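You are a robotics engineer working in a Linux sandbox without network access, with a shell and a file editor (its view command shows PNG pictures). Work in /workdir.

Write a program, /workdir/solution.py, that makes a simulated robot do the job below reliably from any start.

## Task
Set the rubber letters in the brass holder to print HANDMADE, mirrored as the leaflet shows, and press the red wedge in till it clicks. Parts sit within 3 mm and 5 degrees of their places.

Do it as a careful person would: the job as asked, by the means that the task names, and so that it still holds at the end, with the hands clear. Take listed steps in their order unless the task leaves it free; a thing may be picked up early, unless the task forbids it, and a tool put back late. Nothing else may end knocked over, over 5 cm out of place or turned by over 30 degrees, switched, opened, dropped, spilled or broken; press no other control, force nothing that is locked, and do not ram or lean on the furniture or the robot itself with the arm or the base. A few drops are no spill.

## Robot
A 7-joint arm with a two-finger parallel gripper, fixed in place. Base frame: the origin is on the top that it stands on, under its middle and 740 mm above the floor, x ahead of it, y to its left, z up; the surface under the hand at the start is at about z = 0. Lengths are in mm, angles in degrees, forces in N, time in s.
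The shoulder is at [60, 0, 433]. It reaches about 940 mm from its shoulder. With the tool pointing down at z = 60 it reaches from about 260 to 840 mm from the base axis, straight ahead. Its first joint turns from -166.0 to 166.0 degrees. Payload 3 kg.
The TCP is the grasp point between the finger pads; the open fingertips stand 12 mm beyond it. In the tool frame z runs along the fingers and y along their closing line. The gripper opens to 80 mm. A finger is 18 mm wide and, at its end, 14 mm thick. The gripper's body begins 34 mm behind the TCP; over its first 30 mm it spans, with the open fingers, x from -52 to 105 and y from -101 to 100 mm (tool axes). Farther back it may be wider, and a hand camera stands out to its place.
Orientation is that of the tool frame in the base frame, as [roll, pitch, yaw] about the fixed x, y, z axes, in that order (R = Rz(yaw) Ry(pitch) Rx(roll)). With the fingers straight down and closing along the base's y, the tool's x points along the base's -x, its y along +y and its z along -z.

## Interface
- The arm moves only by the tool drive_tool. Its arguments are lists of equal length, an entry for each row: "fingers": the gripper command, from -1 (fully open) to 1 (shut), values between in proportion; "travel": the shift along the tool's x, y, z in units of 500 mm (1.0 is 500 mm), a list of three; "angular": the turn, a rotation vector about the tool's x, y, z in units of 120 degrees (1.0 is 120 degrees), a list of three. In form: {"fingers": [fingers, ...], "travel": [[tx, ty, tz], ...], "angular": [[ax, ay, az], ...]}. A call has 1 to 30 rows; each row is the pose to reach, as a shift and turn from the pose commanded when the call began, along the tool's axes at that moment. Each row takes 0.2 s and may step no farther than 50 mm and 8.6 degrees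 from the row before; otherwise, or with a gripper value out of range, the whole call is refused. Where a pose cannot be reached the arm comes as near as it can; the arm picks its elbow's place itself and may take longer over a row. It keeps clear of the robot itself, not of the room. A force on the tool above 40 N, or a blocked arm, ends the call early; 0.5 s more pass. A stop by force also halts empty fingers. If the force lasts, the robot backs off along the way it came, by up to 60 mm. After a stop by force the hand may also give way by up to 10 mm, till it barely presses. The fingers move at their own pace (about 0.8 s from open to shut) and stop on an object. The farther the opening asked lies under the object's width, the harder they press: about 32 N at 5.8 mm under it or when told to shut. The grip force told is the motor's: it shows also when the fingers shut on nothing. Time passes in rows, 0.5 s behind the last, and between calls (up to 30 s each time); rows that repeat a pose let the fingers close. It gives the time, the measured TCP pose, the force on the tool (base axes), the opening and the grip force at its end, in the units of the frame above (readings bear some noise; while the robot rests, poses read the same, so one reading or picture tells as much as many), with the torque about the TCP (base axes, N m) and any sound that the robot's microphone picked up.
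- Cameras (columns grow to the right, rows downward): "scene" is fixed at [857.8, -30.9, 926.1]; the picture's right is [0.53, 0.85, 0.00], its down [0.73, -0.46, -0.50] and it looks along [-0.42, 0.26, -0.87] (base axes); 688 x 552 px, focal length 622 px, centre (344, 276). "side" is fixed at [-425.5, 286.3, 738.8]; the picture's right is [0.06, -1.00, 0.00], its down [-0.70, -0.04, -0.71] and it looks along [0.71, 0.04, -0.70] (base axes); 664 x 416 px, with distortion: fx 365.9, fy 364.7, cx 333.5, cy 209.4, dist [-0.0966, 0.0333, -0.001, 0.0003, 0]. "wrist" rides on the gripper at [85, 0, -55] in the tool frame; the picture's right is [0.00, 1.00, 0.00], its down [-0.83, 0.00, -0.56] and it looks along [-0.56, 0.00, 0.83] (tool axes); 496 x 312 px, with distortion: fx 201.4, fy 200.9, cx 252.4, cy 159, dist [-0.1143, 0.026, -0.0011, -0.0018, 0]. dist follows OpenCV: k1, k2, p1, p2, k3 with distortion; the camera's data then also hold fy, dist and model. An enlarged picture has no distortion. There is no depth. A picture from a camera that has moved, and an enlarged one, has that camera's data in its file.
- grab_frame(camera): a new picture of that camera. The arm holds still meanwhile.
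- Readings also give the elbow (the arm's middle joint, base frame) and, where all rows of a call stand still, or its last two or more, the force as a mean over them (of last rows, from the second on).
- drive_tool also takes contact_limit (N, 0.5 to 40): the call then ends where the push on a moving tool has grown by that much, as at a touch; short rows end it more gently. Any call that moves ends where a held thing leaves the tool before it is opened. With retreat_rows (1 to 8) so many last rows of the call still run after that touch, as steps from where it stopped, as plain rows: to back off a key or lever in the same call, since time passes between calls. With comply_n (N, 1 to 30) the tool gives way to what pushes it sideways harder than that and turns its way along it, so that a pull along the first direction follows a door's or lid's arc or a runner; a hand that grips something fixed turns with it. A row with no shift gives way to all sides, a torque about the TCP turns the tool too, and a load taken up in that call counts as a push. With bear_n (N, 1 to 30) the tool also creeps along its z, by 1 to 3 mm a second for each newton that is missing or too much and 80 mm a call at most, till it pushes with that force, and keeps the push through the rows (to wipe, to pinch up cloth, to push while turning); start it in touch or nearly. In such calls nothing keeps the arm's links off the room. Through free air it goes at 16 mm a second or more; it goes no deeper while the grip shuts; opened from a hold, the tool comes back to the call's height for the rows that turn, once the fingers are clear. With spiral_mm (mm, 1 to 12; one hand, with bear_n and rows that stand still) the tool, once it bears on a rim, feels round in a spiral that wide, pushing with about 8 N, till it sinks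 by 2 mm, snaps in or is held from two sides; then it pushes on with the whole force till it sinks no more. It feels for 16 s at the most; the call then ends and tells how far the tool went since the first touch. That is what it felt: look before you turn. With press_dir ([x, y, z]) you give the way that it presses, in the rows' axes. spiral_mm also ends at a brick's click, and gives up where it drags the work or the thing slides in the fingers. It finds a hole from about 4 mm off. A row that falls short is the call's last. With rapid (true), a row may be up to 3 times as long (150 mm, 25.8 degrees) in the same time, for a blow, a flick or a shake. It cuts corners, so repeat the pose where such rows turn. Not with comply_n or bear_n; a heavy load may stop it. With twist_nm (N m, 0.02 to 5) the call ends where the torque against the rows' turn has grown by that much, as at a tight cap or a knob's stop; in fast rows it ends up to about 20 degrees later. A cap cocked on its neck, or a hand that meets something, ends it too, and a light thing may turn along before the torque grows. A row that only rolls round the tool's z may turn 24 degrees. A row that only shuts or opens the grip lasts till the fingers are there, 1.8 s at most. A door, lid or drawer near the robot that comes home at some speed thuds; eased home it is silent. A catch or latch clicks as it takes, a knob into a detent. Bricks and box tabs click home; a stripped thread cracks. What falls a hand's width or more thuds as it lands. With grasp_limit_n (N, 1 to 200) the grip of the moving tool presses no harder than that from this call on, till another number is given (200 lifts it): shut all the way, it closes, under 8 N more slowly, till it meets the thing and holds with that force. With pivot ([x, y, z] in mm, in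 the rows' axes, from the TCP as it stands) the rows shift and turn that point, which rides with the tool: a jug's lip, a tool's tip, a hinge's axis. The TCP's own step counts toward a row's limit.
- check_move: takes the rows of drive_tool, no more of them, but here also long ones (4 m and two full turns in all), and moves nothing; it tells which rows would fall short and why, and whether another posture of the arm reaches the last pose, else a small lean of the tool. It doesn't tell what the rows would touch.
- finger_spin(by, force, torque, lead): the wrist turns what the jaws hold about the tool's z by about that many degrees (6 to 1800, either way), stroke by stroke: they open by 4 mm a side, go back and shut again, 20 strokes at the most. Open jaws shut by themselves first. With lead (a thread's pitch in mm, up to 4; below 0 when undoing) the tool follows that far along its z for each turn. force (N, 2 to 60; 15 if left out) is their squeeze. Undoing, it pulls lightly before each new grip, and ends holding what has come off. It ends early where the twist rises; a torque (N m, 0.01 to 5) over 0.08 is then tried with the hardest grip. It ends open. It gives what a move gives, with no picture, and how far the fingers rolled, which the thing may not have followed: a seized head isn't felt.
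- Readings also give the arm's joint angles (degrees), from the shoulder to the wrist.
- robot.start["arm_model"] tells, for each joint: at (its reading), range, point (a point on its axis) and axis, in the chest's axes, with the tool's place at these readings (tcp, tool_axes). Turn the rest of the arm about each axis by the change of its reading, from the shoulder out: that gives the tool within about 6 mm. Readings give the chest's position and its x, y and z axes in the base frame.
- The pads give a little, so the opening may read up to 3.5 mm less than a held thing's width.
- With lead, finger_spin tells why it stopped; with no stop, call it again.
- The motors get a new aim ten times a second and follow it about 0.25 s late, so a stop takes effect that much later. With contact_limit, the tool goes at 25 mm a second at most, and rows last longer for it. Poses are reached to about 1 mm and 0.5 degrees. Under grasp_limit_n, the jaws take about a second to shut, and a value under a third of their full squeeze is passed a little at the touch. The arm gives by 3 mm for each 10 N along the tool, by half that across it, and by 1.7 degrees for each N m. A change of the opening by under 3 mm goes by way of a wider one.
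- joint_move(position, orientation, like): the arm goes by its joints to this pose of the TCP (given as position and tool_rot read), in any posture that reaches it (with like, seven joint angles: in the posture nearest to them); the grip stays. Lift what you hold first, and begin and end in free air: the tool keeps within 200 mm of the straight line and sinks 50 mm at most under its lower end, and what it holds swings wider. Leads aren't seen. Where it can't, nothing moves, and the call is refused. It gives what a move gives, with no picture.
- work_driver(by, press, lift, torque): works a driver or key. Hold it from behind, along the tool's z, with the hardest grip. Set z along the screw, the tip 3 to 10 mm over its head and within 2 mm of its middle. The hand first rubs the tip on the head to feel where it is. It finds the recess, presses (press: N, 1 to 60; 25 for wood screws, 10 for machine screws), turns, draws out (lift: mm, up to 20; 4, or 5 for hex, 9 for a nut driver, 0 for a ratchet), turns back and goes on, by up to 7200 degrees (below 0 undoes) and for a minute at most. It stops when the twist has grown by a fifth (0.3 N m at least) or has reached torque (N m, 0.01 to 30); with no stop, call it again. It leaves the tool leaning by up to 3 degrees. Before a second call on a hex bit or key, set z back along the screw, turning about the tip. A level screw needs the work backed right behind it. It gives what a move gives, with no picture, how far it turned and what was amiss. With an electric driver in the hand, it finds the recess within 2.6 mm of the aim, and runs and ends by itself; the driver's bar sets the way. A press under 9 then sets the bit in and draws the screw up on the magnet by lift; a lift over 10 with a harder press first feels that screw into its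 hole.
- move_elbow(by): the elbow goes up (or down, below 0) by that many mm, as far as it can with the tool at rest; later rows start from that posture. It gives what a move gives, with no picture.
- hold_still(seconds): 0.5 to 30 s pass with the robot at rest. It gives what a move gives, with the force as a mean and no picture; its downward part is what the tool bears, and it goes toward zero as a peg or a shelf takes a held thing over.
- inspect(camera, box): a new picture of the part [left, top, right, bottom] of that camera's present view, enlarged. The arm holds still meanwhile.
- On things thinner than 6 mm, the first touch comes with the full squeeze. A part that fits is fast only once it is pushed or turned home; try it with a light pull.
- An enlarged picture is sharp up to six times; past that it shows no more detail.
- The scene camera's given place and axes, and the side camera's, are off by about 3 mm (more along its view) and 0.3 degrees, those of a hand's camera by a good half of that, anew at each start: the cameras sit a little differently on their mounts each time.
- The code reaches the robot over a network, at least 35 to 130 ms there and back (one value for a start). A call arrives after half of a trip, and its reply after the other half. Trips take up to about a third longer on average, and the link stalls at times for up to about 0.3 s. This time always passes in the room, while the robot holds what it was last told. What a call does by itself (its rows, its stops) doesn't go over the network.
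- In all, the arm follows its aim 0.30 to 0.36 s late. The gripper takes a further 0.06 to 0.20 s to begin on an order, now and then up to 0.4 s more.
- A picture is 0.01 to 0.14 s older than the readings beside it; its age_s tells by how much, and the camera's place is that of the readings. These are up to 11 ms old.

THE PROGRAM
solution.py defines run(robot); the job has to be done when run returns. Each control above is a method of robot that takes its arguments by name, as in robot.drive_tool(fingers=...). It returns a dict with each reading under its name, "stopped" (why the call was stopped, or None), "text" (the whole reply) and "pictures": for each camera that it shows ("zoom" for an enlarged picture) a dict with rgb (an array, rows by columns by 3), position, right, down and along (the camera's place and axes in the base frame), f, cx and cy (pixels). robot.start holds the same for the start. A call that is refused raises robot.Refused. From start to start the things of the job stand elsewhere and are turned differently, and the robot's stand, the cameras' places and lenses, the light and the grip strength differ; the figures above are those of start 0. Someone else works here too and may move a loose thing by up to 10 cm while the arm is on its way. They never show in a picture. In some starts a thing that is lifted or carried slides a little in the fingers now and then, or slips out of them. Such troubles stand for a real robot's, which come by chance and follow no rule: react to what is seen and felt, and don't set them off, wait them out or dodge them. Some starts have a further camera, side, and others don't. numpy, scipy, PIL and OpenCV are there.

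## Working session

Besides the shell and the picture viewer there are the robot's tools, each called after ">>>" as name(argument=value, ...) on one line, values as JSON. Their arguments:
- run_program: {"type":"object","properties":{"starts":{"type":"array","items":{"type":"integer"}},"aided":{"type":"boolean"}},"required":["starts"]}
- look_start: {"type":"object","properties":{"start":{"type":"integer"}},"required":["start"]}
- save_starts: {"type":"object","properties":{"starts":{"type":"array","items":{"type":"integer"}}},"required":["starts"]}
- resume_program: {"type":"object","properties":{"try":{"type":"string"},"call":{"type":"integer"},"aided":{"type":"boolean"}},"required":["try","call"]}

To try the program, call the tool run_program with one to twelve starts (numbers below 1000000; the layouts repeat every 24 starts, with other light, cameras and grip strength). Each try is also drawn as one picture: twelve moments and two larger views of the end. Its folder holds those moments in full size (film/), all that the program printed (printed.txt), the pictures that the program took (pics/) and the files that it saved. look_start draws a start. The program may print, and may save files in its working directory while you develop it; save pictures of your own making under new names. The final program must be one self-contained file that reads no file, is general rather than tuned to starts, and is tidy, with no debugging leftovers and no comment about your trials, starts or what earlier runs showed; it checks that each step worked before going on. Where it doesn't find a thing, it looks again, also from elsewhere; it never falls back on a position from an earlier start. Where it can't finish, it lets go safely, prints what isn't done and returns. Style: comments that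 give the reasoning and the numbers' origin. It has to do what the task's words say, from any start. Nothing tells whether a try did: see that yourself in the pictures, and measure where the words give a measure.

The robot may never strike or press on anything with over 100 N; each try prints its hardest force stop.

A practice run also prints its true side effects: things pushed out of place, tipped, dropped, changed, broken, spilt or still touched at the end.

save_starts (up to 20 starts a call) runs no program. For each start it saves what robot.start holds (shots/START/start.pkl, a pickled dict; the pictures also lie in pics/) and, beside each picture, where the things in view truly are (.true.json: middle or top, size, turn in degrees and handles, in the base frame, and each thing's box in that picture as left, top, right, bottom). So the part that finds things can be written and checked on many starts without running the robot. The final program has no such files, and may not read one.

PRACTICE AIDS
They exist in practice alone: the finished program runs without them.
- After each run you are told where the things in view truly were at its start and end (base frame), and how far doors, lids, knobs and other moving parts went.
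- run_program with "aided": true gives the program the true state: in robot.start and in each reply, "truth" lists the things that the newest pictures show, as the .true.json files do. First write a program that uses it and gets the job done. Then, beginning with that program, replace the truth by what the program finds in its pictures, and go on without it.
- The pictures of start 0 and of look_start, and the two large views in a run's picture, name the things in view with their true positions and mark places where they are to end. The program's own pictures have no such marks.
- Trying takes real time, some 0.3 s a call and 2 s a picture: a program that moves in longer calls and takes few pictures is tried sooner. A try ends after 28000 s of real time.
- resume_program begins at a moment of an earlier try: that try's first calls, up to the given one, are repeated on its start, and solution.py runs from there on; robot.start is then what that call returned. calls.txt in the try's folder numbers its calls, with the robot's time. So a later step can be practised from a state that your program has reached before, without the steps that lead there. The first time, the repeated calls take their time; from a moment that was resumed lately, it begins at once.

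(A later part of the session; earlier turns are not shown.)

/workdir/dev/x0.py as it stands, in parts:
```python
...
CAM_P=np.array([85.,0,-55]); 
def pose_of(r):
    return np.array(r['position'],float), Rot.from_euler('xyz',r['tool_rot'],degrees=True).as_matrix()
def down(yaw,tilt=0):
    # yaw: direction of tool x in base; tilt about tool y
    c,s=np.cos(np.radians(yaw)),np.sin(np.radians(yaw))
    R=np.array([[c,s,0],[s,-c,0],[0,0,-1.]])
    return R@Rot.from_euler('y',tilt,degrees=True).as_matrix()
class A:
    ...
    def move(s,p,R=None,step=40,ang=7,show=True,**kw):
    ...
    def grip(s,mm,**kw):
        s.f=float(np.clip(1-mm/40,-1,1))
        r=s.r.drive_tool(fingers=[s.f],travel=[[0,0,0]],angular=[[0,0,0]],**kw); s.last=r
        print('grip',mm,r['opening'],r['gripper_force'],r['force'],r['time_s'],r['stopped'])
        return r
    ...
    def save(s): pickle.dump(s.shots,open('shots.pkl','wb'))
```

```bash
cd /workdir; ls runs/005_start19; head -30 runs/005_start19/printed.txt; cat > dev/mont.py <<'E'
import sys,pickle,cv2,numpy as np
def mont(ims,cols,out,w=None):
    ims=[np.ascontiguousarray(i) for i in ims]
    H=max(i.shape[0] for i in ims);W=max(i.shape[1] for i in ims)
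    rows=(len(ims)+cols-1)//cols
    M=np.zeros((rows*H,cols*W,3),np.uint8)
    for k,i in enumerate(ims):
        if i.ndim==2: i=np.dstack([i]*3)
        M[k//cols*H:k//cols*H+i.shape[0],k%cols*W:k%cols*W+i.shape[1]]=i
        cv2.putText(M,str(k),(k%cols*W+3,k//cols*H+14),0,0.5,(255,0,255),1)
    if w: M=cv2.resize(M,None,fx=w/M.shape[1],fy=w/M.shape[1],interpolation=cv2.INTER_AREA)
    cv2.imwrite(out,M[...,::-1])
if __name__=='__main__':
    S=pickle.load(open(sys.argv[1],'rb'))
    idx=eval(sys.argv[3]) if len(sys.argv)>3 else range(len(S))
    mont([S[i]['pic']['rgb'] for i in idx],int(sys.argv[2]),'/workdir/pics/z.png')
E
python3 dev/mont.py runs/005_start19/shots.pkl 4
```

```text
calls.txt
film
film.png
pics
printed.txt
shots.pkl
solution.py
move [550.9 301.  214.1] err [-0.35 -0.8  -0.05] [-0.1  0.2  0. ] F [0.0, 0.7, 0.2] t 1.4 None [] q [31.2, 23.4, 0.2, 121.9, -0.1, 34.9, 31.6] real 0.8
time_s: 1.4
position: [550.5, 300.2, 214.0]
tool_rot: [-179.9, -0.2, 180.0]
force: [0.0, 0.7, 0.2]
moment: [-0.06, 0.02, 0.0]
opening: 79.9
gripper_force: 0.0
joint angles: [31.2, 23.4, 0.2, 121.9, -0.1, 34.9, 31.6]
elbow: [235.3, 105.8, 688.8]
joints allow a turn about the tool's z of: [120.0, -280.0]
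chest position: [0.0, 0.1, 432.9]
chest axes: [[1.0, 0.0, 0.0], [0.0, 1.0, 0.0], [0.0, 0.0, 1.0]]
dict_keys(['stopped', 'text', 'time_s', 'position', 'tool_rot', 'force', 'moment', 'opening', 'gripper_force', 'joint angles', 'elbow', "joints allow a turn about the tool's z of", 'chest position', 'chest axes', 'pictures'])
frame  real 1.0
zoom holder [145, 2, 361, 138] (312, 496, 3) 411.5 244.9 354.6 real 0.7
move [436.  272.2 130.2] err [0.86 1.68 0.9 ] [ 0.07 -0.19 -0.  ] F [0.5, 1.0, -1.0] t 3.0 None [] q [31.5, 23.7, 3.5, 142.0, -5.8, 14.2, 19.3] real 0.7
zoom end [198, 90, 304, 157] (312, 496, 3) 913.6 253.9 320.4 real 0.9
move [594.7 333.1 130.2] err [ 0.76 -1.25 -1.5 ] [-0.04  0.09 -0.1 ] F [-0.4, -0.4, -0.3] t 4.8 None [] q [27.9, 41.0, 3.9, 107.1, -4.7, 32.1, 13.9] real 0.8
zoom end [200, 92, 307, 160] (312, 496, 3) 901.4 242.0 306.9 real 0.9
move [450.3 222.  145.1] err [-1.08  0.31 -0.21] [ 0.17 -0.15  0.2 ] F [0.7, -0.1, 0.0] t 8.2 None [] q [46.0, 20.4, -12.9, 145.4, 17.6, 15.0, 85.6] real 1.5
zoom end [195, 34, 310, 106] (312, 496, 3) 798.6 246.4 523.6 real 1.1
move [609.  282.9 145.1] err [ 1.31 -0.41  0.09] [-0.17  0.15 -0.  ] F [0.3, 0.2, -0.4] t 9.9 None [] q [40.9, 38.5, -13.7, 110.1, 15.5, 33.4, 86.1] real 0.8
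zoom end [194, 32, 309, 104] (312, 496, 3) 795.7 250.4 530.9 real 0.8
move [430.  274.9 130.2] err [114.14   5.37   9.5 ] [-7.00e-02  2.60e-01  1.15e+02] F [-0.4, 0.2, 0.0] t 12.9 None [] q [97.1, 72.3, -69.9, 117.1, 82.0, 64.5, 119.0] real 1.6
zoom end [151, 163, 232, 214] (312, 496, 3) 1177.7 614.6 -23.6 real 0.9
move [588.7 335.9 130.2] err [-44.47 -55.65   9.4 ] [-4.000e-02  3.700e-01  1.145e+02] F [-0.6, -0.1, 0.5] t 13.9 None [] q [98.8, 77.5, -72.9, 117.0, 85.9, 69.2, 119.1] real 0.6
zoom end [185, 9, 311, 88] (312, 496, 3) 702.7 263.4 563.1 real 1.0
move [393.9 135.  103.9] err [ 0.66 -0.8  -0.94] [0.6 0.  0.1] F [-1.3, 1.0, 0.0] t 18.7 None [] q [114.8, 74.6, -67.2, 150.7, 103.0, 65.9, -35.8] real 1.9
zoom l [200, 124, 304, 190] (312, 496, 3) 937.9 249.4 165.1 real 0.9
```

View /workdir/pics/z.png

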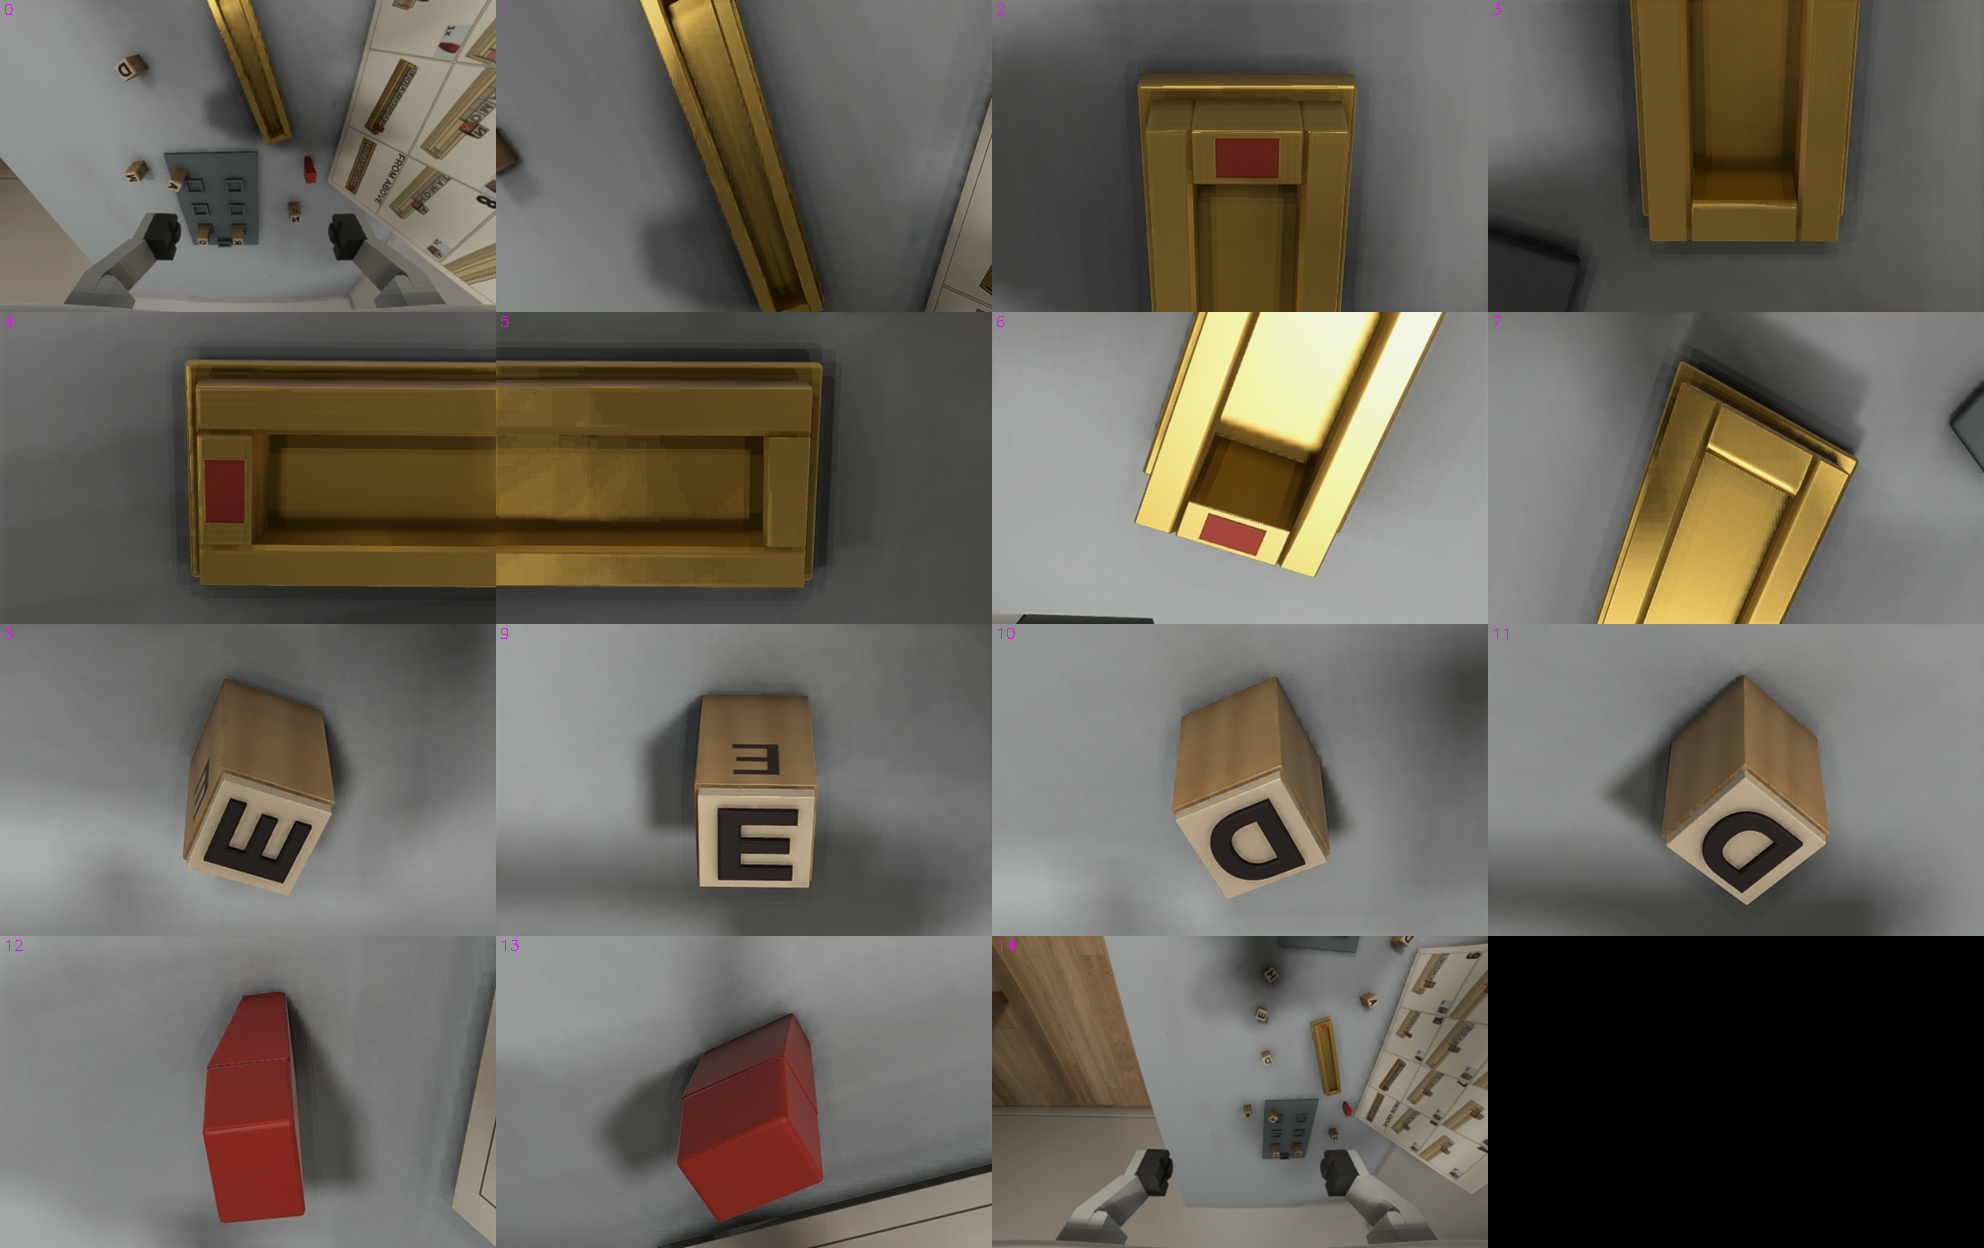

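```bash
cd /workdir; cat > dev/u.py <<'E'
import sys,pickle,cv2,numpy as np,json,glob
sys.path.insert(0,'/workdir/dev')
from mont import mont
def start(s): return pickle.load(open(f'/workdir/shots/{s}/start.pkl','rb'))
def truth(s):
    th={}
    for f in glob.glob(f'/workdir/shots/{s}/pics/*.true.json'):
        for t in json.load(open(f))['things']: th[(t['name'],tuple(t['centre']))]=t
    return list(th.values())
def proj(p,X):
    X=np.asarray(X,float); C=np.array([p['right'],p['down'],p['along']])
    x=(X-p['position'])@C.T; z=np.maximum(x[...,2],1e-3); a=x[...,0]/z;b=x[...,1]/z
    if p.get('dist') is not None:
        k1,k2,p1,p2,k3=p['dist']; r=a*a+b*b; g=1+k1*r+k2*r*r
        a,b=a*g+2*p1*a*b+p2*(r+2*a*a),b*g+p1*(r+2*b*b)+2*p2*a*b
    return np.stack([p['cx']+p['f']*a,p['cy']+p.get('fy',p['f'])*b],-1)
def plane(p,o,u,v,ur,vr,k):
    U,V=np.meshgrid(np.arange(ur[0],ur[1],1/k),np.arange(vr[1],vr[0],-1/k))
    X=np.array(o)+U[...,None]*np.array(u)+V[...,None]*np.array(v)
    m=proj(p,X).astype(np.float32)
    return cv2.remap(p['rgb'],m[...,0],m[...,1],cv2.INTER_LINEAR)
def grid(im,ur,vr,k,step):
    im=im.copy()
    for u in np.arange(np.ceil(ur[0]/step)*step,ur[1],step):
        x=int(round((u-ur[0])*k)); im[::3,x]=(0,255,0); cv2.putText(im,'%g'%u,(x+1,im.shape[0]-3),0,0.33,(0,255,255),1)
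    for v in np.arange(np.ceil(vr[0]/step)*step,vr[1],step):
        y=min(im.shape[0]-1,int(round((vr[1]-v)*k))); im[y,::3]=(0,255,0); cv2.putText(im,'%g'%v,(1,y-1),0,0.33,(0,255,255),1)
    return im
E
python3 - <<'E'
import sys; sys.path.insert(0,'/workdir/dev')
from u import *
ims=[]
for s,c in [(0,'scene'),(0,'side'),(2,'scene'),(3,'scene'),(5,'scene'),(18,'scene'),(20,'scene'),(23,'scene')]:
    p=start(s)['pictures'][c]
    ur=(-350,350);vr=(-300,300)
    ims.append(grid(plane(p,[0,0,100],[1,0,0],[0,1,0],ur,vr,0.7),ur,vr,0.7,100))
mont(ims,4,'/workdir/pics/z.png')
for s in range(24):
    st=start(s); print(s,st['chest position'],[ (c,np.round(p['position']).tolist()) for c,p in st['pictures'].items() if c!='wrist'])
E
```

```text
0 [0.1, -0.0, 433.1] [('scene', [858.0, -31.0, 926.0]), ('side', [-426.0, 286.0, 739.0])]
1 [0.0, 0.1, 433.0] [('scene', [-38.0, -855.0, 750.0]), ('side', [438.0, 383.0, 740.0])]
2 [0.0, -0.0, 433.0] [('scene', [-235.0, 569.0, 817.0]), ('side', [-1108.0, 837.0, 870.0])]
3 [-0.0, 0.0, 433.0] [('scene', [220.0, -500.0, 556.0]), ('side', [-339.0, 273.0, 724.0])]
4 [0.0, -0.1, 433.0] [('scene', [-34.0, 350.0, 803.0]), ('side', [632.0, -712.0, 908.0])]
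5 [0.0, 0.0, 433.0] [('scene', [-144.0, 1152.0, 977.0]), ('side', [-572.0, 1965.0, 1240.0])]
6 [-0.1, 0.0, 432.9] [('scene', [848.0, -67.0, 859.0]), ('side', [-204.0, 45.0, 859.0])]
7 [0.0, -0.1, 432.9] [('scene', [1054.0, 627.0, 569.0]), ('side', [281.0, -228.0, 569.0])]
8 [-0.0, 0.0, 433.1] [('scene', [911.0, -314.0, 663.0]), ('side', [-856.0, 506.0, 835.0])]
9 [-0.0, 0.1, 433.0] [('scene', [-98.0, 358.0, 732.0]), ('side', [745.0, -270.0, 1313.0])]
10 [-0.0, 0.1, 433.0] [('scene', [400.0, -500.0, 556.0]), ('side', [-200.0, 264.0, 786.0])]
11 [-0.1, -0.1, 433.1] [('scene', [-452.0, 235.0, 647.0]), ('side', [735.0, 8.0, 1081.0])]
12 [0.0, 0.0, 432.9] [('scene', [874.0, -69.0, 895.0]), ('side', [-1065.0, 411.0, 1124.0])]
13 [-0.0, -0.0, 432.8] [('scene', [1008.0, -129.0, 822.0]), ('side', [-698.0, 273.0, 789.0])]
14 [0.0, -0.1, 433.0] [('scene', [991.0, -198.0, 754.0]), ('side', [-733.0, 463.0, 935.0])]
15 [0.2, 0.1, 433.1] [('scene', [-405.0, 352.0, 1093.0]), ('side', [984.0, -223.0, 843.0])]
16 [0.1, -0.0, 433.0] [('scene', [-311.0, -925.0, 651.0]), ('side', [365.0, 363.0, 750.0])]
17 [-0.1, 0.0, 433.1] [('scene', [400.0, -500.0, 716.0]), ('side', [795.0, -155.0, 906.0])]
18 [-0.1, -0.0, 433.0] [('scene', [-272.0, 1292.0, 764.0]), ('side', [457.0, 1070.0, 1143.0])]
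19 [0.0, 0.1, 432.9] [('scene', [1008.0, -297.0, 686.0]), ('side', [-129.0, 364.0, 686.0])]
20 [0.0, -0.0, 433.1] [('scene', [-82.0, -947.0, 926.0]), ('side', [253.0, 460.0, 831.0])]
21 [0.0, 0.2, 433.1] [('scene', [997.0, -333.0, 797.0]), ('side', [-157.0, 371.0, 797.0])]
22 [-0.0, -0.1, 432.9] [('scene', [178.0, -180.0, 653.0]), ('side', [951.0, 550.0, 780.0])]
23 [0.1, -0.0, 433.1] [('scene', [1058.0, -207.0, 813.0]), ('side', [-695.0, 139.0, 883.0])]
```

View /workdir/pics/z.png

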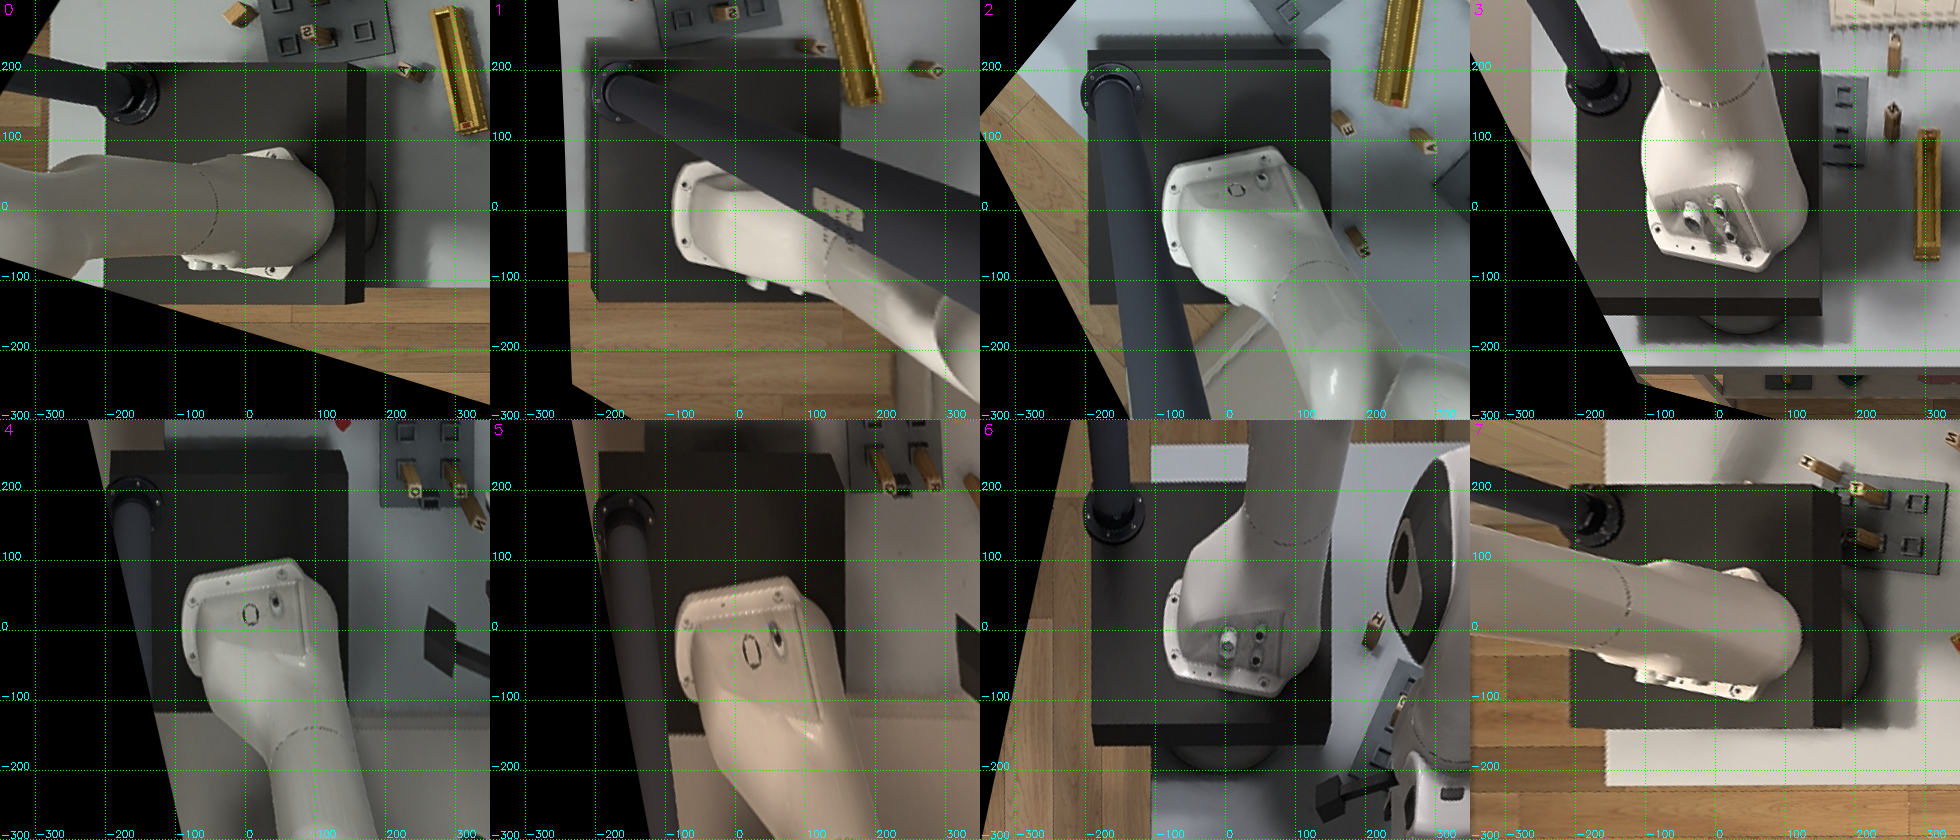

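```bash
cd /workdir; python3 - <<'E'
import sys; sys.path.insert(0,'/workdir/dev')
from u import *
S=pickle.load(open('runs/005_start19/shots.pkl','rb'))
a=np.radians(-159); u=np.array([np.cos(a),np.sin(a),0]); v=np.array([-u[1],u[0],0])
ims=[]
for i,ur in [(2,(60,110)),(4,(60,110)),(6,(60,110)),(3,(-110,-60)),(5,(-110,-60)),(7,(-110,-60))]:
    vr=(-26,26);k=12
    im=plane(S[i]['pic'],[511,301,25],u,v,ur,vr,k)
    if i not in(6,7): im=np.clip(im*1.6,0,255).astype(np.uint8)
    ims.append(grid(im,ur,vr,k,5))
mont(ims,3,'/workdir/pics/z.png')
E
```

```text
(no output)
```

View /workdir/pics/z.png

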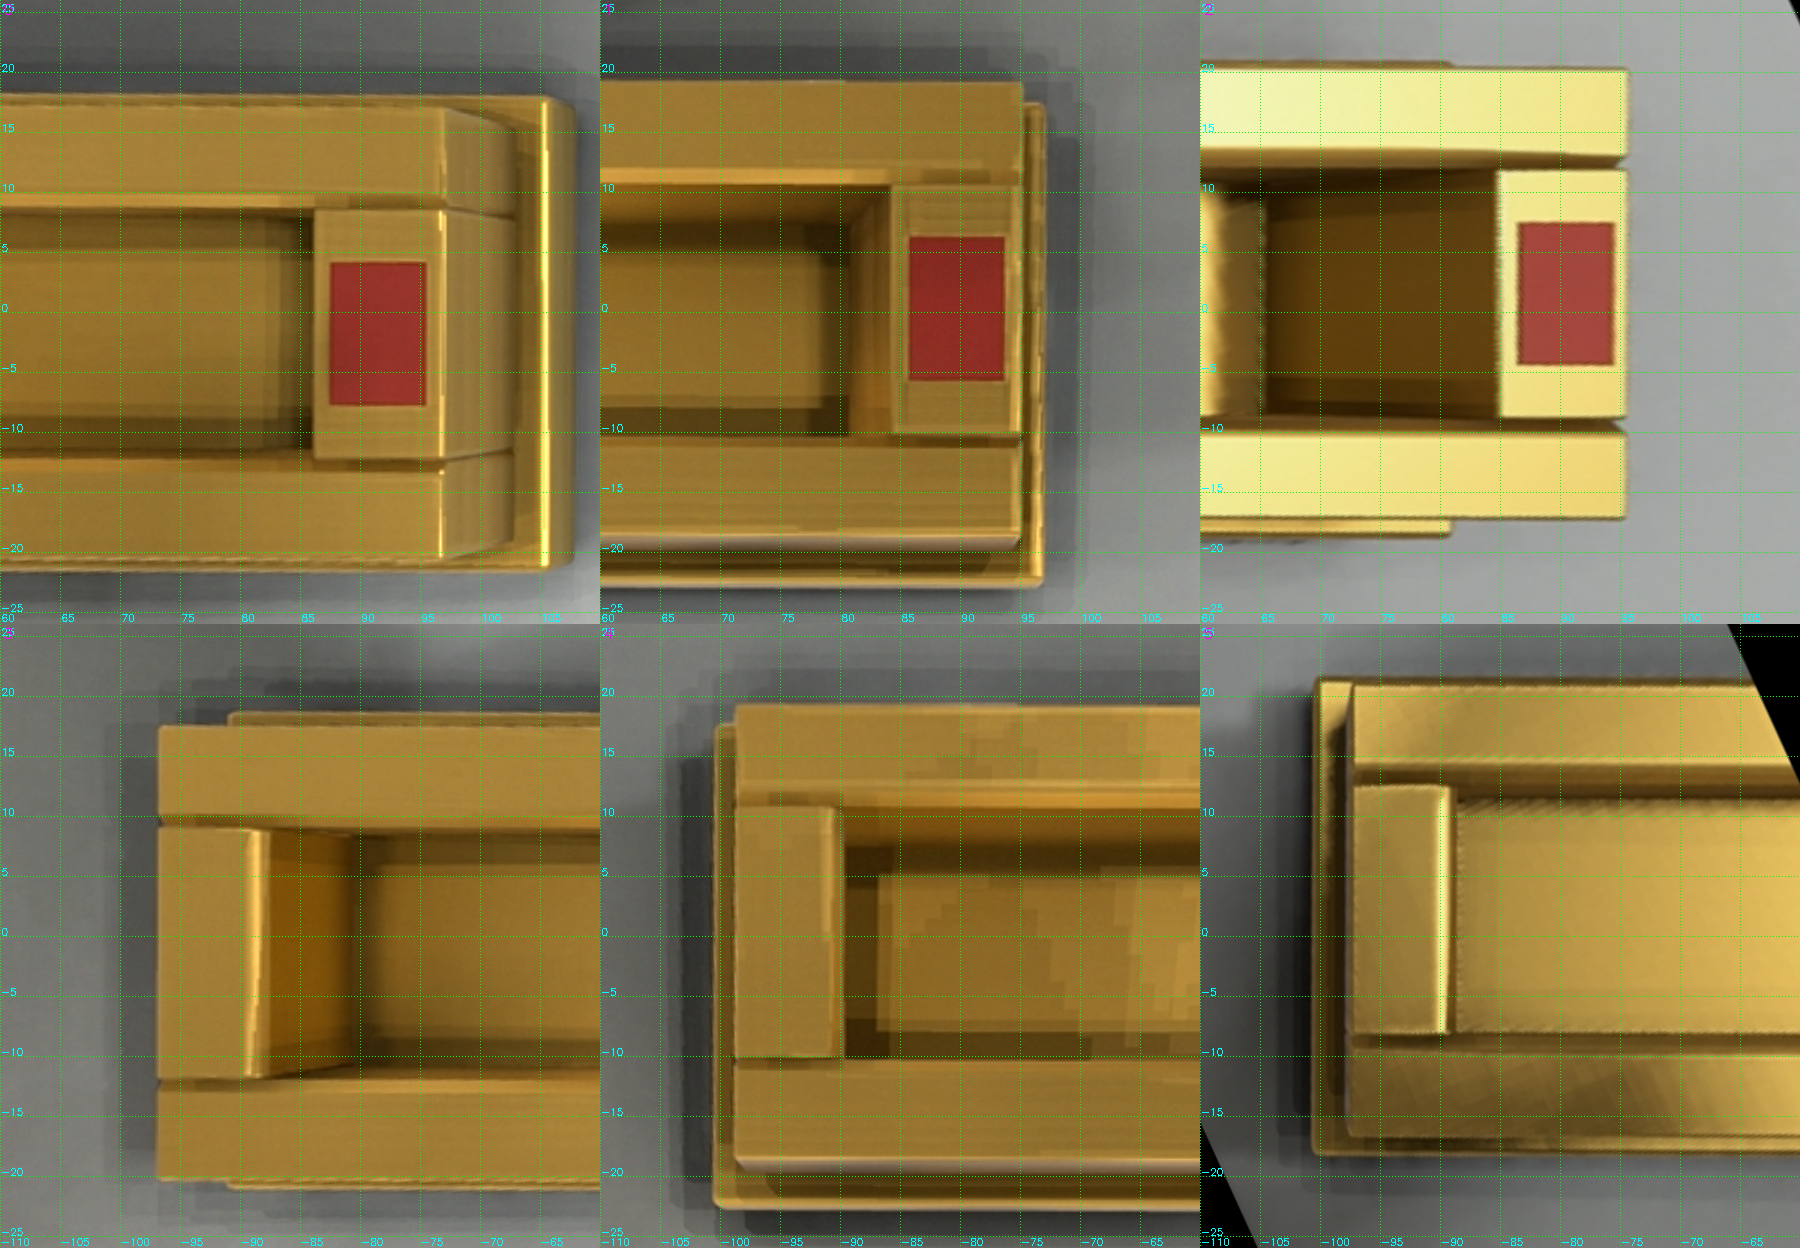

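```bash
cd /workdir; cat > dev/kin0.py <<'E'
class Kin:
    def __init__(s,start):
        m=start['arm_model']; s.q0=np.array(m['at']); s.lim=np.array(m['range'])
        o=np.array(start['chest position']); s.pt=np.array(m['point'])+o; ax=np.array(m['axis']); s.ax=ax/np.linalg.norm(ax,axis=1)[:,None]
        s.tcp=np.array(m['tcp'])+o; s.R0=np.array(m['tool_axes']).T
    def fk(s,q):
        q=np.atleast_2d(q); n=len(q); R=np.tile(np.eye(3),(n,1,1)); t=np.zeros((n,3)); P=[];Ax=[]
        for j in range(7):
            P.append(R@s.pt[j]+t); Ax.append(R@s.ax[j])
            Q=Rot.from_rotvec(np.radians(q[:,j]-s.q0[j])[:,None]*s.ax[j]).as_matrix()
            t=t+np.einsum('nij,nj->ni',R,s.pt[j]-Q@s.pt[j]); R=R@Q
        return R@s.tcp+t,R@s.R0,np.stack(P,1),np.stack(Ax,1)
    def ik(s,p,R):
        p=np.atleast_2d(p).astype(float); R=np.array(R).reshape(-1,3,3)
        az=np.degrees(np.arctan2(p[:,1],p[:,0]-60)); q=np.tile([0,30,0,110,0,40,0.],(len(p),1)); q[:,0]=az
        yaw=np.degrees(np.arctan2(-R[:,0,1],R[:,1,1]))
        q[:,6]=(az-yaw+225)%360-225
        for it in range(60):
            t,Rt,P,Ax=s.fk(q)
            e=np.hstack([(p-t)/300,Rot.from_matrix(R@Rt.transpose(0,2,1)).as_rotvec()])
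            J=np.concatenate([np.cross(Ax,t[:,None]-P)/300,Ax],2).transpose(0,2,1)
            Ji=J.transpose(0,2,1)@np.linalg.inv(J@J.transpose(0,2,1)+1e-3*np.eye(6))
            pull=np.zeros_like(q); pull[:,2]=-0.5*np.radians(q[:,2]); pull[:,4]=-0.1*np.radians(q[:,4])
            if it>45: pull*=0
            dq=np.einsum('nij,nj->ni',Ji,e-np.einsum('nij,nj->ni',J,pull))+pull
            dq*=np.minimum(1,0.3/np.maximum(1e-9,np.abs(dq).max(1)))[:,None]
            q=np.clip(q+np.degrees(dq),s.lim[:,0]+3,s.lim[:,1]-3)
        return q,np.linalg.norm(e,axis=1)*300
def jm(a,K,p,R):
    q,e=K.ik(p,R); t=time.time(); t0=a.last['time_s']
    try:
        r=a.r.joint_move(position=[float(x) for x in p],orientation=[float(x) for x in Rot.from_matrix(R).as_euler('xyz',degrees=True)],like=[float(x) for x in q[0]])
    except a.r.Refused as ex:
        print('REFUSED',ex); return False
    a.last=r; p1,R1=pose_of(r)
    print('jm',np.round(p),'ike %.1f'%e[0],'q',np.round(q[0]).tolist(),'got',r['joint angles'],'err',np.round(p1-p,2),np.round(Rot.from_matrix(R1@R.T).as_rotvec(degrees=True),2),'dt %.1f real %.1f'%(r['time_s']-t0,time.time()-t),r['stopped'],'fkerr',np.round(K.fk(np.array(r['joint angles']))[0][0]-p1,1))
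    return True
def szoom(a,pt,size,cam='scene'):
    w=a.r.start['pictures'][cam]; x=np.array([w['right'],w['down'],w['along']])@(np.array(pt)-w['position'])
    u,v=w['cx']+w['f']*x[0]/x[2],w['cy']+w['f']*x[1]/x[2]; h=size/2*w['f']/x[2]; H,W=w['rgb'].shape[:2]
    r=a.r.inspect(camera=cam,box=[int(max(0,u-h*W/H)),int(max(0,v-h)),int(min(W,u+h*W/H)),int(min(H,v+h))])
    a.shots.append(dict(tag='scene',pic=r['pictures']['zoom'],last={k:v for k,v in a.last.items() if k!='pictures'},truth=r.get('truth')))
E
cat dev/x0.py dev/kin0.py > solution.py; cat >> solution.py <<'E'
def run(robot):
    a=A(robot); K=Kin(robot.start)
    P=np.array([480,-10,150.])
    # side views of the hand
    for yaw in (242,152+0):
        jm(a,K,P+[0,60,-50],down(yaw,0)); szoom(a,P+[0,60,10],240); szoom(a,P+[0,60,-35],100)
    a.grip(20); szoom(a,P+[0,60,-35],100)
    jm(a,K,P,down(180))
    print('closed loop')
    for i in range(4): a.move(P+[0,0,-40],down(180))
    r=robot.hold_still(seconds=1); print(r['position'],r['force']); a.last=r
    for d in ([0.5,0,0],[0.5,0.5,0],[0,0,0],[0,0,0],[0,0,-0.5]): a.move(P+[0,0,-40]+d,down(180))
    for yaw,tilt in ((180,0),(270,20),(270,35),(270,50),(270,-40),(270,-55),(270,-68)):
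        R=down(yaw,tilt); print('tilt',tilt,'cam height',(R@CAM_P)[2])
        if jm(a,K,P+[0,40,0],R):
            a.move(P+[0,40,-80],R,show=False)
            r=a.move(P+[0,40,-148],R,contact_limit=3); print('   touch',r['position'],r['tool_rot'],r['moment'],r['text'][:0])
            if tilt in(50,-68): szoom(a,P+[0,40,-80],300)
            a.move(P+[0,40,0],R,show=False)
    a.save()
E
```

```text
(no output)
```

>>> run_program(starts=[19], aided=true)

```text
start 19: the program ran to its end; ended at 70 s after 49 calls; force stops 2, the hardest at 40 N; side effects: none; picture: runs/006_start19/film.png
truly, at the start (base frame, mm): brass letter holder middle [511.0, 301.0, 13.0], turned -159.0 degrees; rubber letter e middle [404.0, 135.0, 18.0], turned -21.0 degrees; rubber letter d middle [502.0, 152.0, 18.0], turned 116.0 degrees; rubber letter a middle [671.0, 177.0, 24.0], turned -30.0 degrees; rubber letter m middle [661.0, 110.0, 18.0], turned -171.0 degrees; rubber letter d middle [259.0, 391.0, 18.0], turned 64.0 degrees; rubber letter n middle [754.0, 377.0, 18.0], turned -84.0 degrees; rubber letter a middle [370.0, 359.0, 18.0], turned 34.0 degrees; rubber letter h middle [331.0, 149.0, 18.0], turned -139.0 degrees; red wedge middle [651.0, 385.0, 22.0], turned -82.0 degrees; word stamp leaflet middle [483.0, 530.0, 133.0], turned -1.0 degrees; rubber letter t middle [185.0, 277.0, 24.0], turned -2.0 degrees; rubber letter s middle [183.0, 207.0, 24.0], turned -2.0 degrees; first letter board middle [184.0, 242.0, 6.0], turned -2.0 degrees; second letter board middle [758.0, 235.0, 9.0], turned 1.0 degrees; rubber letter r middle [817.0, 271.0, 24.0], turned 1.0 degrees
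truly, at the end (base frame, mm): brass letter holder middle [511.0, 301.0, 13.0], turned -159.0 degrees; rubber letter e middle [404.0, 135.0, 18.0], turned -21.0 degrees; rubber letter d middle [502.0, 152.0, 18.0], turned 116.0 degrees; rubber letter a middle [671.0, 177.0, 24.0], turned -30.0 degrees; rubber letter m middle [661.0, 110.0, 18.0], turned -171.0 degrees; rubber letter d middle [259.0, 391.0, 18.0], turned 64.0 degrees; rubber letter n middle [754.0, 377.0, 18.0], turned -84.0 degrees; rubber letter a middle [370.0, 359.0, 18.0], turned 34.0 degrees; rubber letter h middle [331.0, 149.0, 18.0], turned -139.0 degrees; red wedge middle [651.0, 385.0, 22.0], turned -82.0 degrees; rubber letter s middle [183.0, 207.0, 24.0], turned -2.0 degrees; second letter board middle [758.0, 235.0, 9.0], turned 1.0 degrees; first letter board middle [184.0, 242.0, 6.0], turned -2.0 degrees; rubber letter o middle [819.0, 201.0, 24.0], turned 1.0 degrees; rubber letter t middle [185.0, 277.0, 24.0], turned -2.0 degrees; rubber letter r middle [817.0, 271.0, 24.0], turned 1.0 degrees
6, -35.3, -89.8] [0.0, -0.01, 0.0] 
tilt 50 cam height 100.46709619787279
jm [480.  30. 150.] ike 0.0 q [23.0, 25.0, -4.0, 136.0, -57.0, 57.0, -22.0] got [22.7, 25.4, -3.4, 136.1, -57.2, 56.9, -21.3] err [-0.4  0.2 -0.3] [ 0.1  -0.26 -0.19] dt 1.4 real 0.7 None fkerr [-0.  -0.1 -0.2]
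move [480.  30.   2.] err [-0.4  1.1 13. ] [0.1  0.06 0.22] F [-1.0, -0.6, 0.8] t 48.6 stopped in row 2: the force on the tool changed by as much as was asked; the commanded pose now lies on the row's line, as far along as the tool got [] q [23.4, 48.1, -4.8, 124.2, -62.5, 49.8, -11.3] real 1.3
   touch [479.6, 31.1, 15.0] [179.9, -49.9, -89.7] [-0.03, -0.01, 0.0] 
tilt -40 cam height -12.504502451812053
jm [480.  30. 150.] ike 0.0 q [-10.0, 21.0, 4.0, 142.0, 64.0, 44.0, -154.0] got [-11.6, 20.6, 5.1, 141.8, 63.1, 43.5, -153.7] err [-0.2 -0.2 -0.1] [0.  0.  0.1] dt 4.0 real 1.6 None fkerr [-0.  -0.3  0. ]
move [480.  30.   2.] err [-0.5 -0.6 21.3] [-0.3   0.08  0.06] F [-0.4, -0.2, 0.1] t 58.2 stopped in row 2: the force on the tool changed by as much as was asked; the commanded pose now lies on the row's line, as far along as the tool got [] q [-13.4, 43.1, 7.7, 130.5, 72.0, 36.1, -167.4] real 1.2
   touch [479.5, 29.4, 23.3] [179.9, 39.7, -90.0] [-0.03, 0.0, 0.01] 
tilt -55 cam height -38.08121976525677
jm [480.  30. 150.] ike 0.0 q [-17.0, 26.0, 4.0, 137.0, 65.0, 59.0, -161.0] got [-17.4, 25.9, 4.2, 137.5, 65.4, 58.6, -160.5] err [ 0.  -0.1  0. ] [-0.2  0.  -0.1] dt 1.4 real 1.0 None fkerr [0.2 0.1 0.3]
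move [480.  30.   2.] err [-0.4 -0.1 48.1] [0.   0.17 0.05] F [-0.9, 0.2, 1.1] t 64.2 stopped in row 1: the force on the tool changed by as much as was asked; the commanded pose now lies on the row's line, as far along as the tool got [] q [-18.2, 43.2, 5.3, 128.6, 68.9, 54.1, -168.8] real 0.8
   touch [479.6, 29.9, 50.1] [179.7, 55.0, -90.2] [-0.05, 0.01, -0.02] 
tilt -68 cam height -58.207265000301774
jm [480.  30. 150.] ike 0.0 q [-23.0, 32.0, 5.0, 133.0, 65.0, 71.0, -164.0] got [-23.7, 32.4, 5.5, 132.8, 64.7, 70.9, -163.8] err [ 0.3 -0.1 -0.1] [-0.1   0.23  0.16] dt 1.3 real 1.1 None fkerr [-0.4  0.3  0.4]
move [480.  30.   2.] err [-1.   1.5 73.6] [ 0.2  -0.11  0.12] F [0.0, -0.1, 0.5] t 69.2 stopped in row 1: the force on the tool changed by as much as was asked; the commanded pose now lies on the row's line, as far along as the tool got [] q [-23.9, 45.0, 6.0, 126.1, 65.8, 67.7, -169.5] real 0.5
   touch [479.0, 31.5, 75.6] [-179.7, 68.2, -89.6] [-0.09, 0.03, -0.01]
```

```bash
cd /workdir; d=$(ls -d runs/*/ | tail -1); cut -c1-260 $d/printed.txt; python3 dev/mont.py $d/shots.pkl 3 "[0,1,2,4,5,6]"
```

```text
jm [480.  50. 100.] ike 0.0 q [7.0, 26.0, 0.0, 148.0, 0.0, 6.0, -55.0] got [6.0, 26.2, 0.3, 148.0, -3.1, 5.8, -52.6] err [-0.2  0.1 -0.3] [-0.18 -0.13 -0.1 ] dt 3.1 real 1.4 None fkerr [-0.5  0.4 -0.3]
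jm [480.  50. 100.] ike 0.0 q [7.0, 26.0, 0.0, 148.0, 0.0, 6.0, 35.0] got [8.4, 26.2, -1.0, 148.0, 2.6, 5.7, 33.0] err [ 0.1 -0.1 -0.3] [-0.18 -0.13 -0.1 ] dt 3.2 real 1.3 None fkerr [-0.2 -0.2 -0.1]
grip 20 19.9 0.0 [0.0, 0.6, -0.4] 8.0 None
jm [480. -10. 150.] ike 0.0 q [-1.0, 16.0, 0.0, 151.0, 0.0, 13.0, -1.0] got [-2.2, 16.3, 0.7, 151.2, -0.1, 12.4, -1.2] err [ 0.1 -0.3 -0.5] [ 0.2 -0.1 -0.2] dt 1.9 real 0.8 None fkerr [-0.3  0.2 -0.3]
closed loop
move [480. -10. 110.] err [0.4 0.5 0.6] [-0.2  0.3  0.3] F [1.0, -0.6, 0.4] t 10.8 None [] q [-1.2, 23.9, -0.2, 148.9, -1.0, 7.5, -0.6] real 0.5
move [480. -10. 110.] err [-0.5 -0.5 -0.6] [ 0.1 -0.2 -0.2] F [1.0, 0.5, -0.3] t 11.7 None [] q [-2.1, 24.1, 0.5, 149.2, -0.6, 6.6, -0.9] real 0.5
move [480. -10. 110.] err [0.  0.4 0.3] [ 0.1 -0.1 -0.2] F [0.2, 0.2, -0.3] t 12.7 None [] q [-2.0, 23.9, 0.5, 149.1, -0.5, 6.8, -0.8] real 1.0
move [480. -10. 110.] err [0.1 0.5 0.3] [-0.2  0.2  0.3] F [0.9, -0.1, -0.2] t 13.6 None [] q [-1.2, 23.9, -0.2, 148.9, -1.0, 7.4, -0.7] real 0.5
[480.2, -9.6, 110.3] [0.2, 0.0, 0.1]
move [480.5 -10.  110. ] err [ 0.4 -0.7 -0.4] [-0.  -0.1 -0.1] F [-0.1, 0.5, -0.6] t 16.1 None [] q [-1.9, 24.1, 0.3, 148.9, -0.7, 6.9, -0.8] real 0.5
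move [480.5  -9.5 110. ] err [-0.7  0.3  0.5] [-0.  -0.1 -0.1] F [-0.6, 0.3, 0.3] t 17.0 None [] q [-1.6, 23.9, 0.2, 149.2, -0.7, 6.9, -0.7] real 0.5
move [480. -10. 110.] err [-0.2 -0.8 -0.4] [-0.   0.  -0.1] F [0.0, -0.5, -0.3] t 17.9 None [] q [-1.8, 24.1, 0.2, 149.1, -0.7, 6.8, -0.8] real 1.0
move [480. -10. 110.] err [ 0.4  0.4 -0.4] [0.  0.  0.4] F [-0.1, 0.0, -0.1] t 18.8 None [] q [-1.8, 24.1, 0.3, 149.0, -0.9, 6.9, -1.1] real 0.5
move [480.  -10.  109.5] err [-0.1 -0.2 -0.1] [ 0.  -0.  -0.1] F [0.1, 0.0, 0.0] t 19.8 None [] q [-1.8, 24.1, 0.2, 149.1, -0.7, 6.8, -0.8] real 0.5
tilt 0 cam height 55.0
jm [480.  30. 150.] ike 0.0 q [4.0, 16.0, 0.0, 151.0, 0.0, 13.0, 4.0] got [3.9, 16.3, 0.2, 151.1, -0.5, 12.6, 4.6] err [-0.8  0.  -0.4] [-0.1  0.  -0.1] dt 1.2 real 0.6 None fkerr [-0.2  0.6 -0.2]
move [480.  30.   2.] err [ 0.5 -0.1 10.2] [ 0.  -0.  -0.1] F [-0.8, 0.7, 1.2] t 25.5 stopped in row 2: the force on the tool changed by as much as was asked; the commanded pose now lies on the row's line, as far along as the tool got [] q [4.0, 43.0, 0.0, 140
   touch [480.5, 29.9, 12.2] [180.0, 0.0, 179.9] [0.0, 0.04, 0.02] 
tilt 20 cam height 80.7548063259068
jm [480.  30. 150.] ike 0.0 q [10.0, 17.0, -4.0, 146.0, -45.0, 27.0, -41.0] got [10.1, 17.4, -4.0, 145.6, -45.4, 26.8, -41.5] err [-0.2 -0.2  0.2] [-0.    0.28  0.3 ] dt 2.0 real 1.3 None fkerr [-0.2 -0.1 -0.5]
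move [480.  30.   2.] err [ 1.1  0.7 12.5] [ 0.1  -0.09 -0.37] F [0.2, 0.7, -0.3] t 33.7 stopped in row 2: the force on the tool passed its limit at 40 N (the readings are from after the stop); the commanded pose is now the measured one [] q [16.5, 42.9, -11.7
   touch [481.1, 30.7, 14.5] [-179.9, -19.9, -90.4] [-0.03, 0.02, 0.02] 
tilt 35 cam height 93.80735952573346
jm [480.  30. 150.] ike 0.0 q [17.0, 20.0, -4.0, 141.0, -54.0, 42.0, -29.0] got [17.6, 20.1, -5.0, 141.3, -53.9, 41.2, -28.8] err [-0.3 -0.4  0.4] [ 0.1  -0.08 -0.04] dt 1.4 real 0.7 None fkerr [ 0.5 -0.2 -0. ]
move [480.  30.   2.] err [ 0.2 -0.5 13.3] [-0.3   0.33 -0.03] F [-0.5, -0.2, 1.1] t 41.1 stopped in row 2: the force on the tool changed by as much as was asked; the commanded pose now lies on the row's line, as far along as the tool got [] q [18.5, 44.0, -6.
   touch [480.2, 29.5, 15.3] [179.6, -35.3, -89.8] [0.0, -0.01, 0.0] 
tilt 50 cam height 100.46709619787279
jm [480.  30. 150.] ike 0.0 q [23.0, 25.0, -4.0, 136.0, -57.0, 57.0, -22.0] got [22.7, 25.4, -3.4, 136.1, -57.2, 56.9, -21.3] err [-0.4  0.2 -0.3] [ 0.1  -0.26 -0.19] dt 1.4 real 0.7 None fkerr [-0.  -0.1 -0.2]
move [480.  30.   2.] err [-0.4  1.1 13. ] [0.1  0.06 0.22] F [-1.0, -0.6, 0.8] t 48.6 stopped in row 2: the force on the tool changed by as much as was asked; the commanded pose now lies on the row's line, as far along as the tool got [] q [23.4, 48.1, -4.8, 
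   touch [479.6, 31.1, 15.0] [179.9, -49.9, -89.7] [-0.03, -0.01, 0.0] 
tilt -40 cam height -12.504502451812053
jm [480.  30. 150.] ike 0.0 q [-10.0, 21.0, 4.0, 142.0, 64.0, 44.0, -154.0] got [-11.6, 20.6, 5.1, 141.8, 63.1, 43.5, -153.7] err [-0.2 -0.2 -0.1] [0.  0.  0.1] dt 4.0 real 1.6 None fkerr [-0.  -0.3  0. ]
move [480.  30.   2.] err [-0.5 -0.6 21.3] [-0.3   0.08  0.06] F [-0.4, -0.2, 0.1] t 58.2 stopped in row 2: the force on the tool changed by as much as was asked; the commanded pose now lies on the row's line, as far along as the tool got [] q [-13.4, 43.1, 7.
   touch [479.5, 29.4, 23.3] [179.9, 39.7, -90.0] [-0.03, 0.0, 0.01] 
tilt -55 cam height -38.08121976525677
jm [480.  30. 150.] ike 0.0 q [-17.0, 26.0, 4.0, 137.0, 65.0, 59.0, -161.0] got [-17.4, 25.9, 4.2, 137.5, 65.4, 58.6, -160.5] err [ 0.  -0.1  0. ] [-0.2  0.  -0.1] dt 1.4 real 1.0 None fkerr [0.2 0.1 0.3]
move [480.  30.   2.] err [-0.4 -0.1 48.1] [0.   0.17 0.05] F [-0.9, 0.2, 1.1] t 64.2 stopped in row 1: the force on the tool changed by as much as was asked; the commanded pose now lies on the row's line, as far along as the tool got [] q [-18.2, 43.2, 5.3, 1
   touch [479.6, 29.9, 50.1] [179.7, 55.0, -90.2] [-0.05, 0.01, -0.02] 
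tilt -68 cam height -58.207265000301774
jm [480.  30. 150.] ike 0.0 q [-23.0, 32.0, 5.0, 133.0, 65.0, 71.0, -164.0] got [-23.7, 32.4, 5.5, 132.8, 64.7, 70.9, -163.8] err [ 0.3 -0.1 -0.1] [-0.1   0.23  0.16] dt 1.3 real 1.1 None fkerr [-0.4  0.3  0.4]
move [480.  30.   2.] err [-1.   1.5 73.6] [ 0.2  -0.11  0.12] F [0.0, -0.1, 0.5] t 69.2 stopped in row 1: the force on the tool changed by as much as was asked; the commanded pose now lies on the row's line, as far along as the tool got [] q [-23.9, 45.0, 6.0
   touch [479.0, 31.5, 75.6] [-179.7, 68.2, -89.6] [-0.09, 0.03, -0.01] 
```

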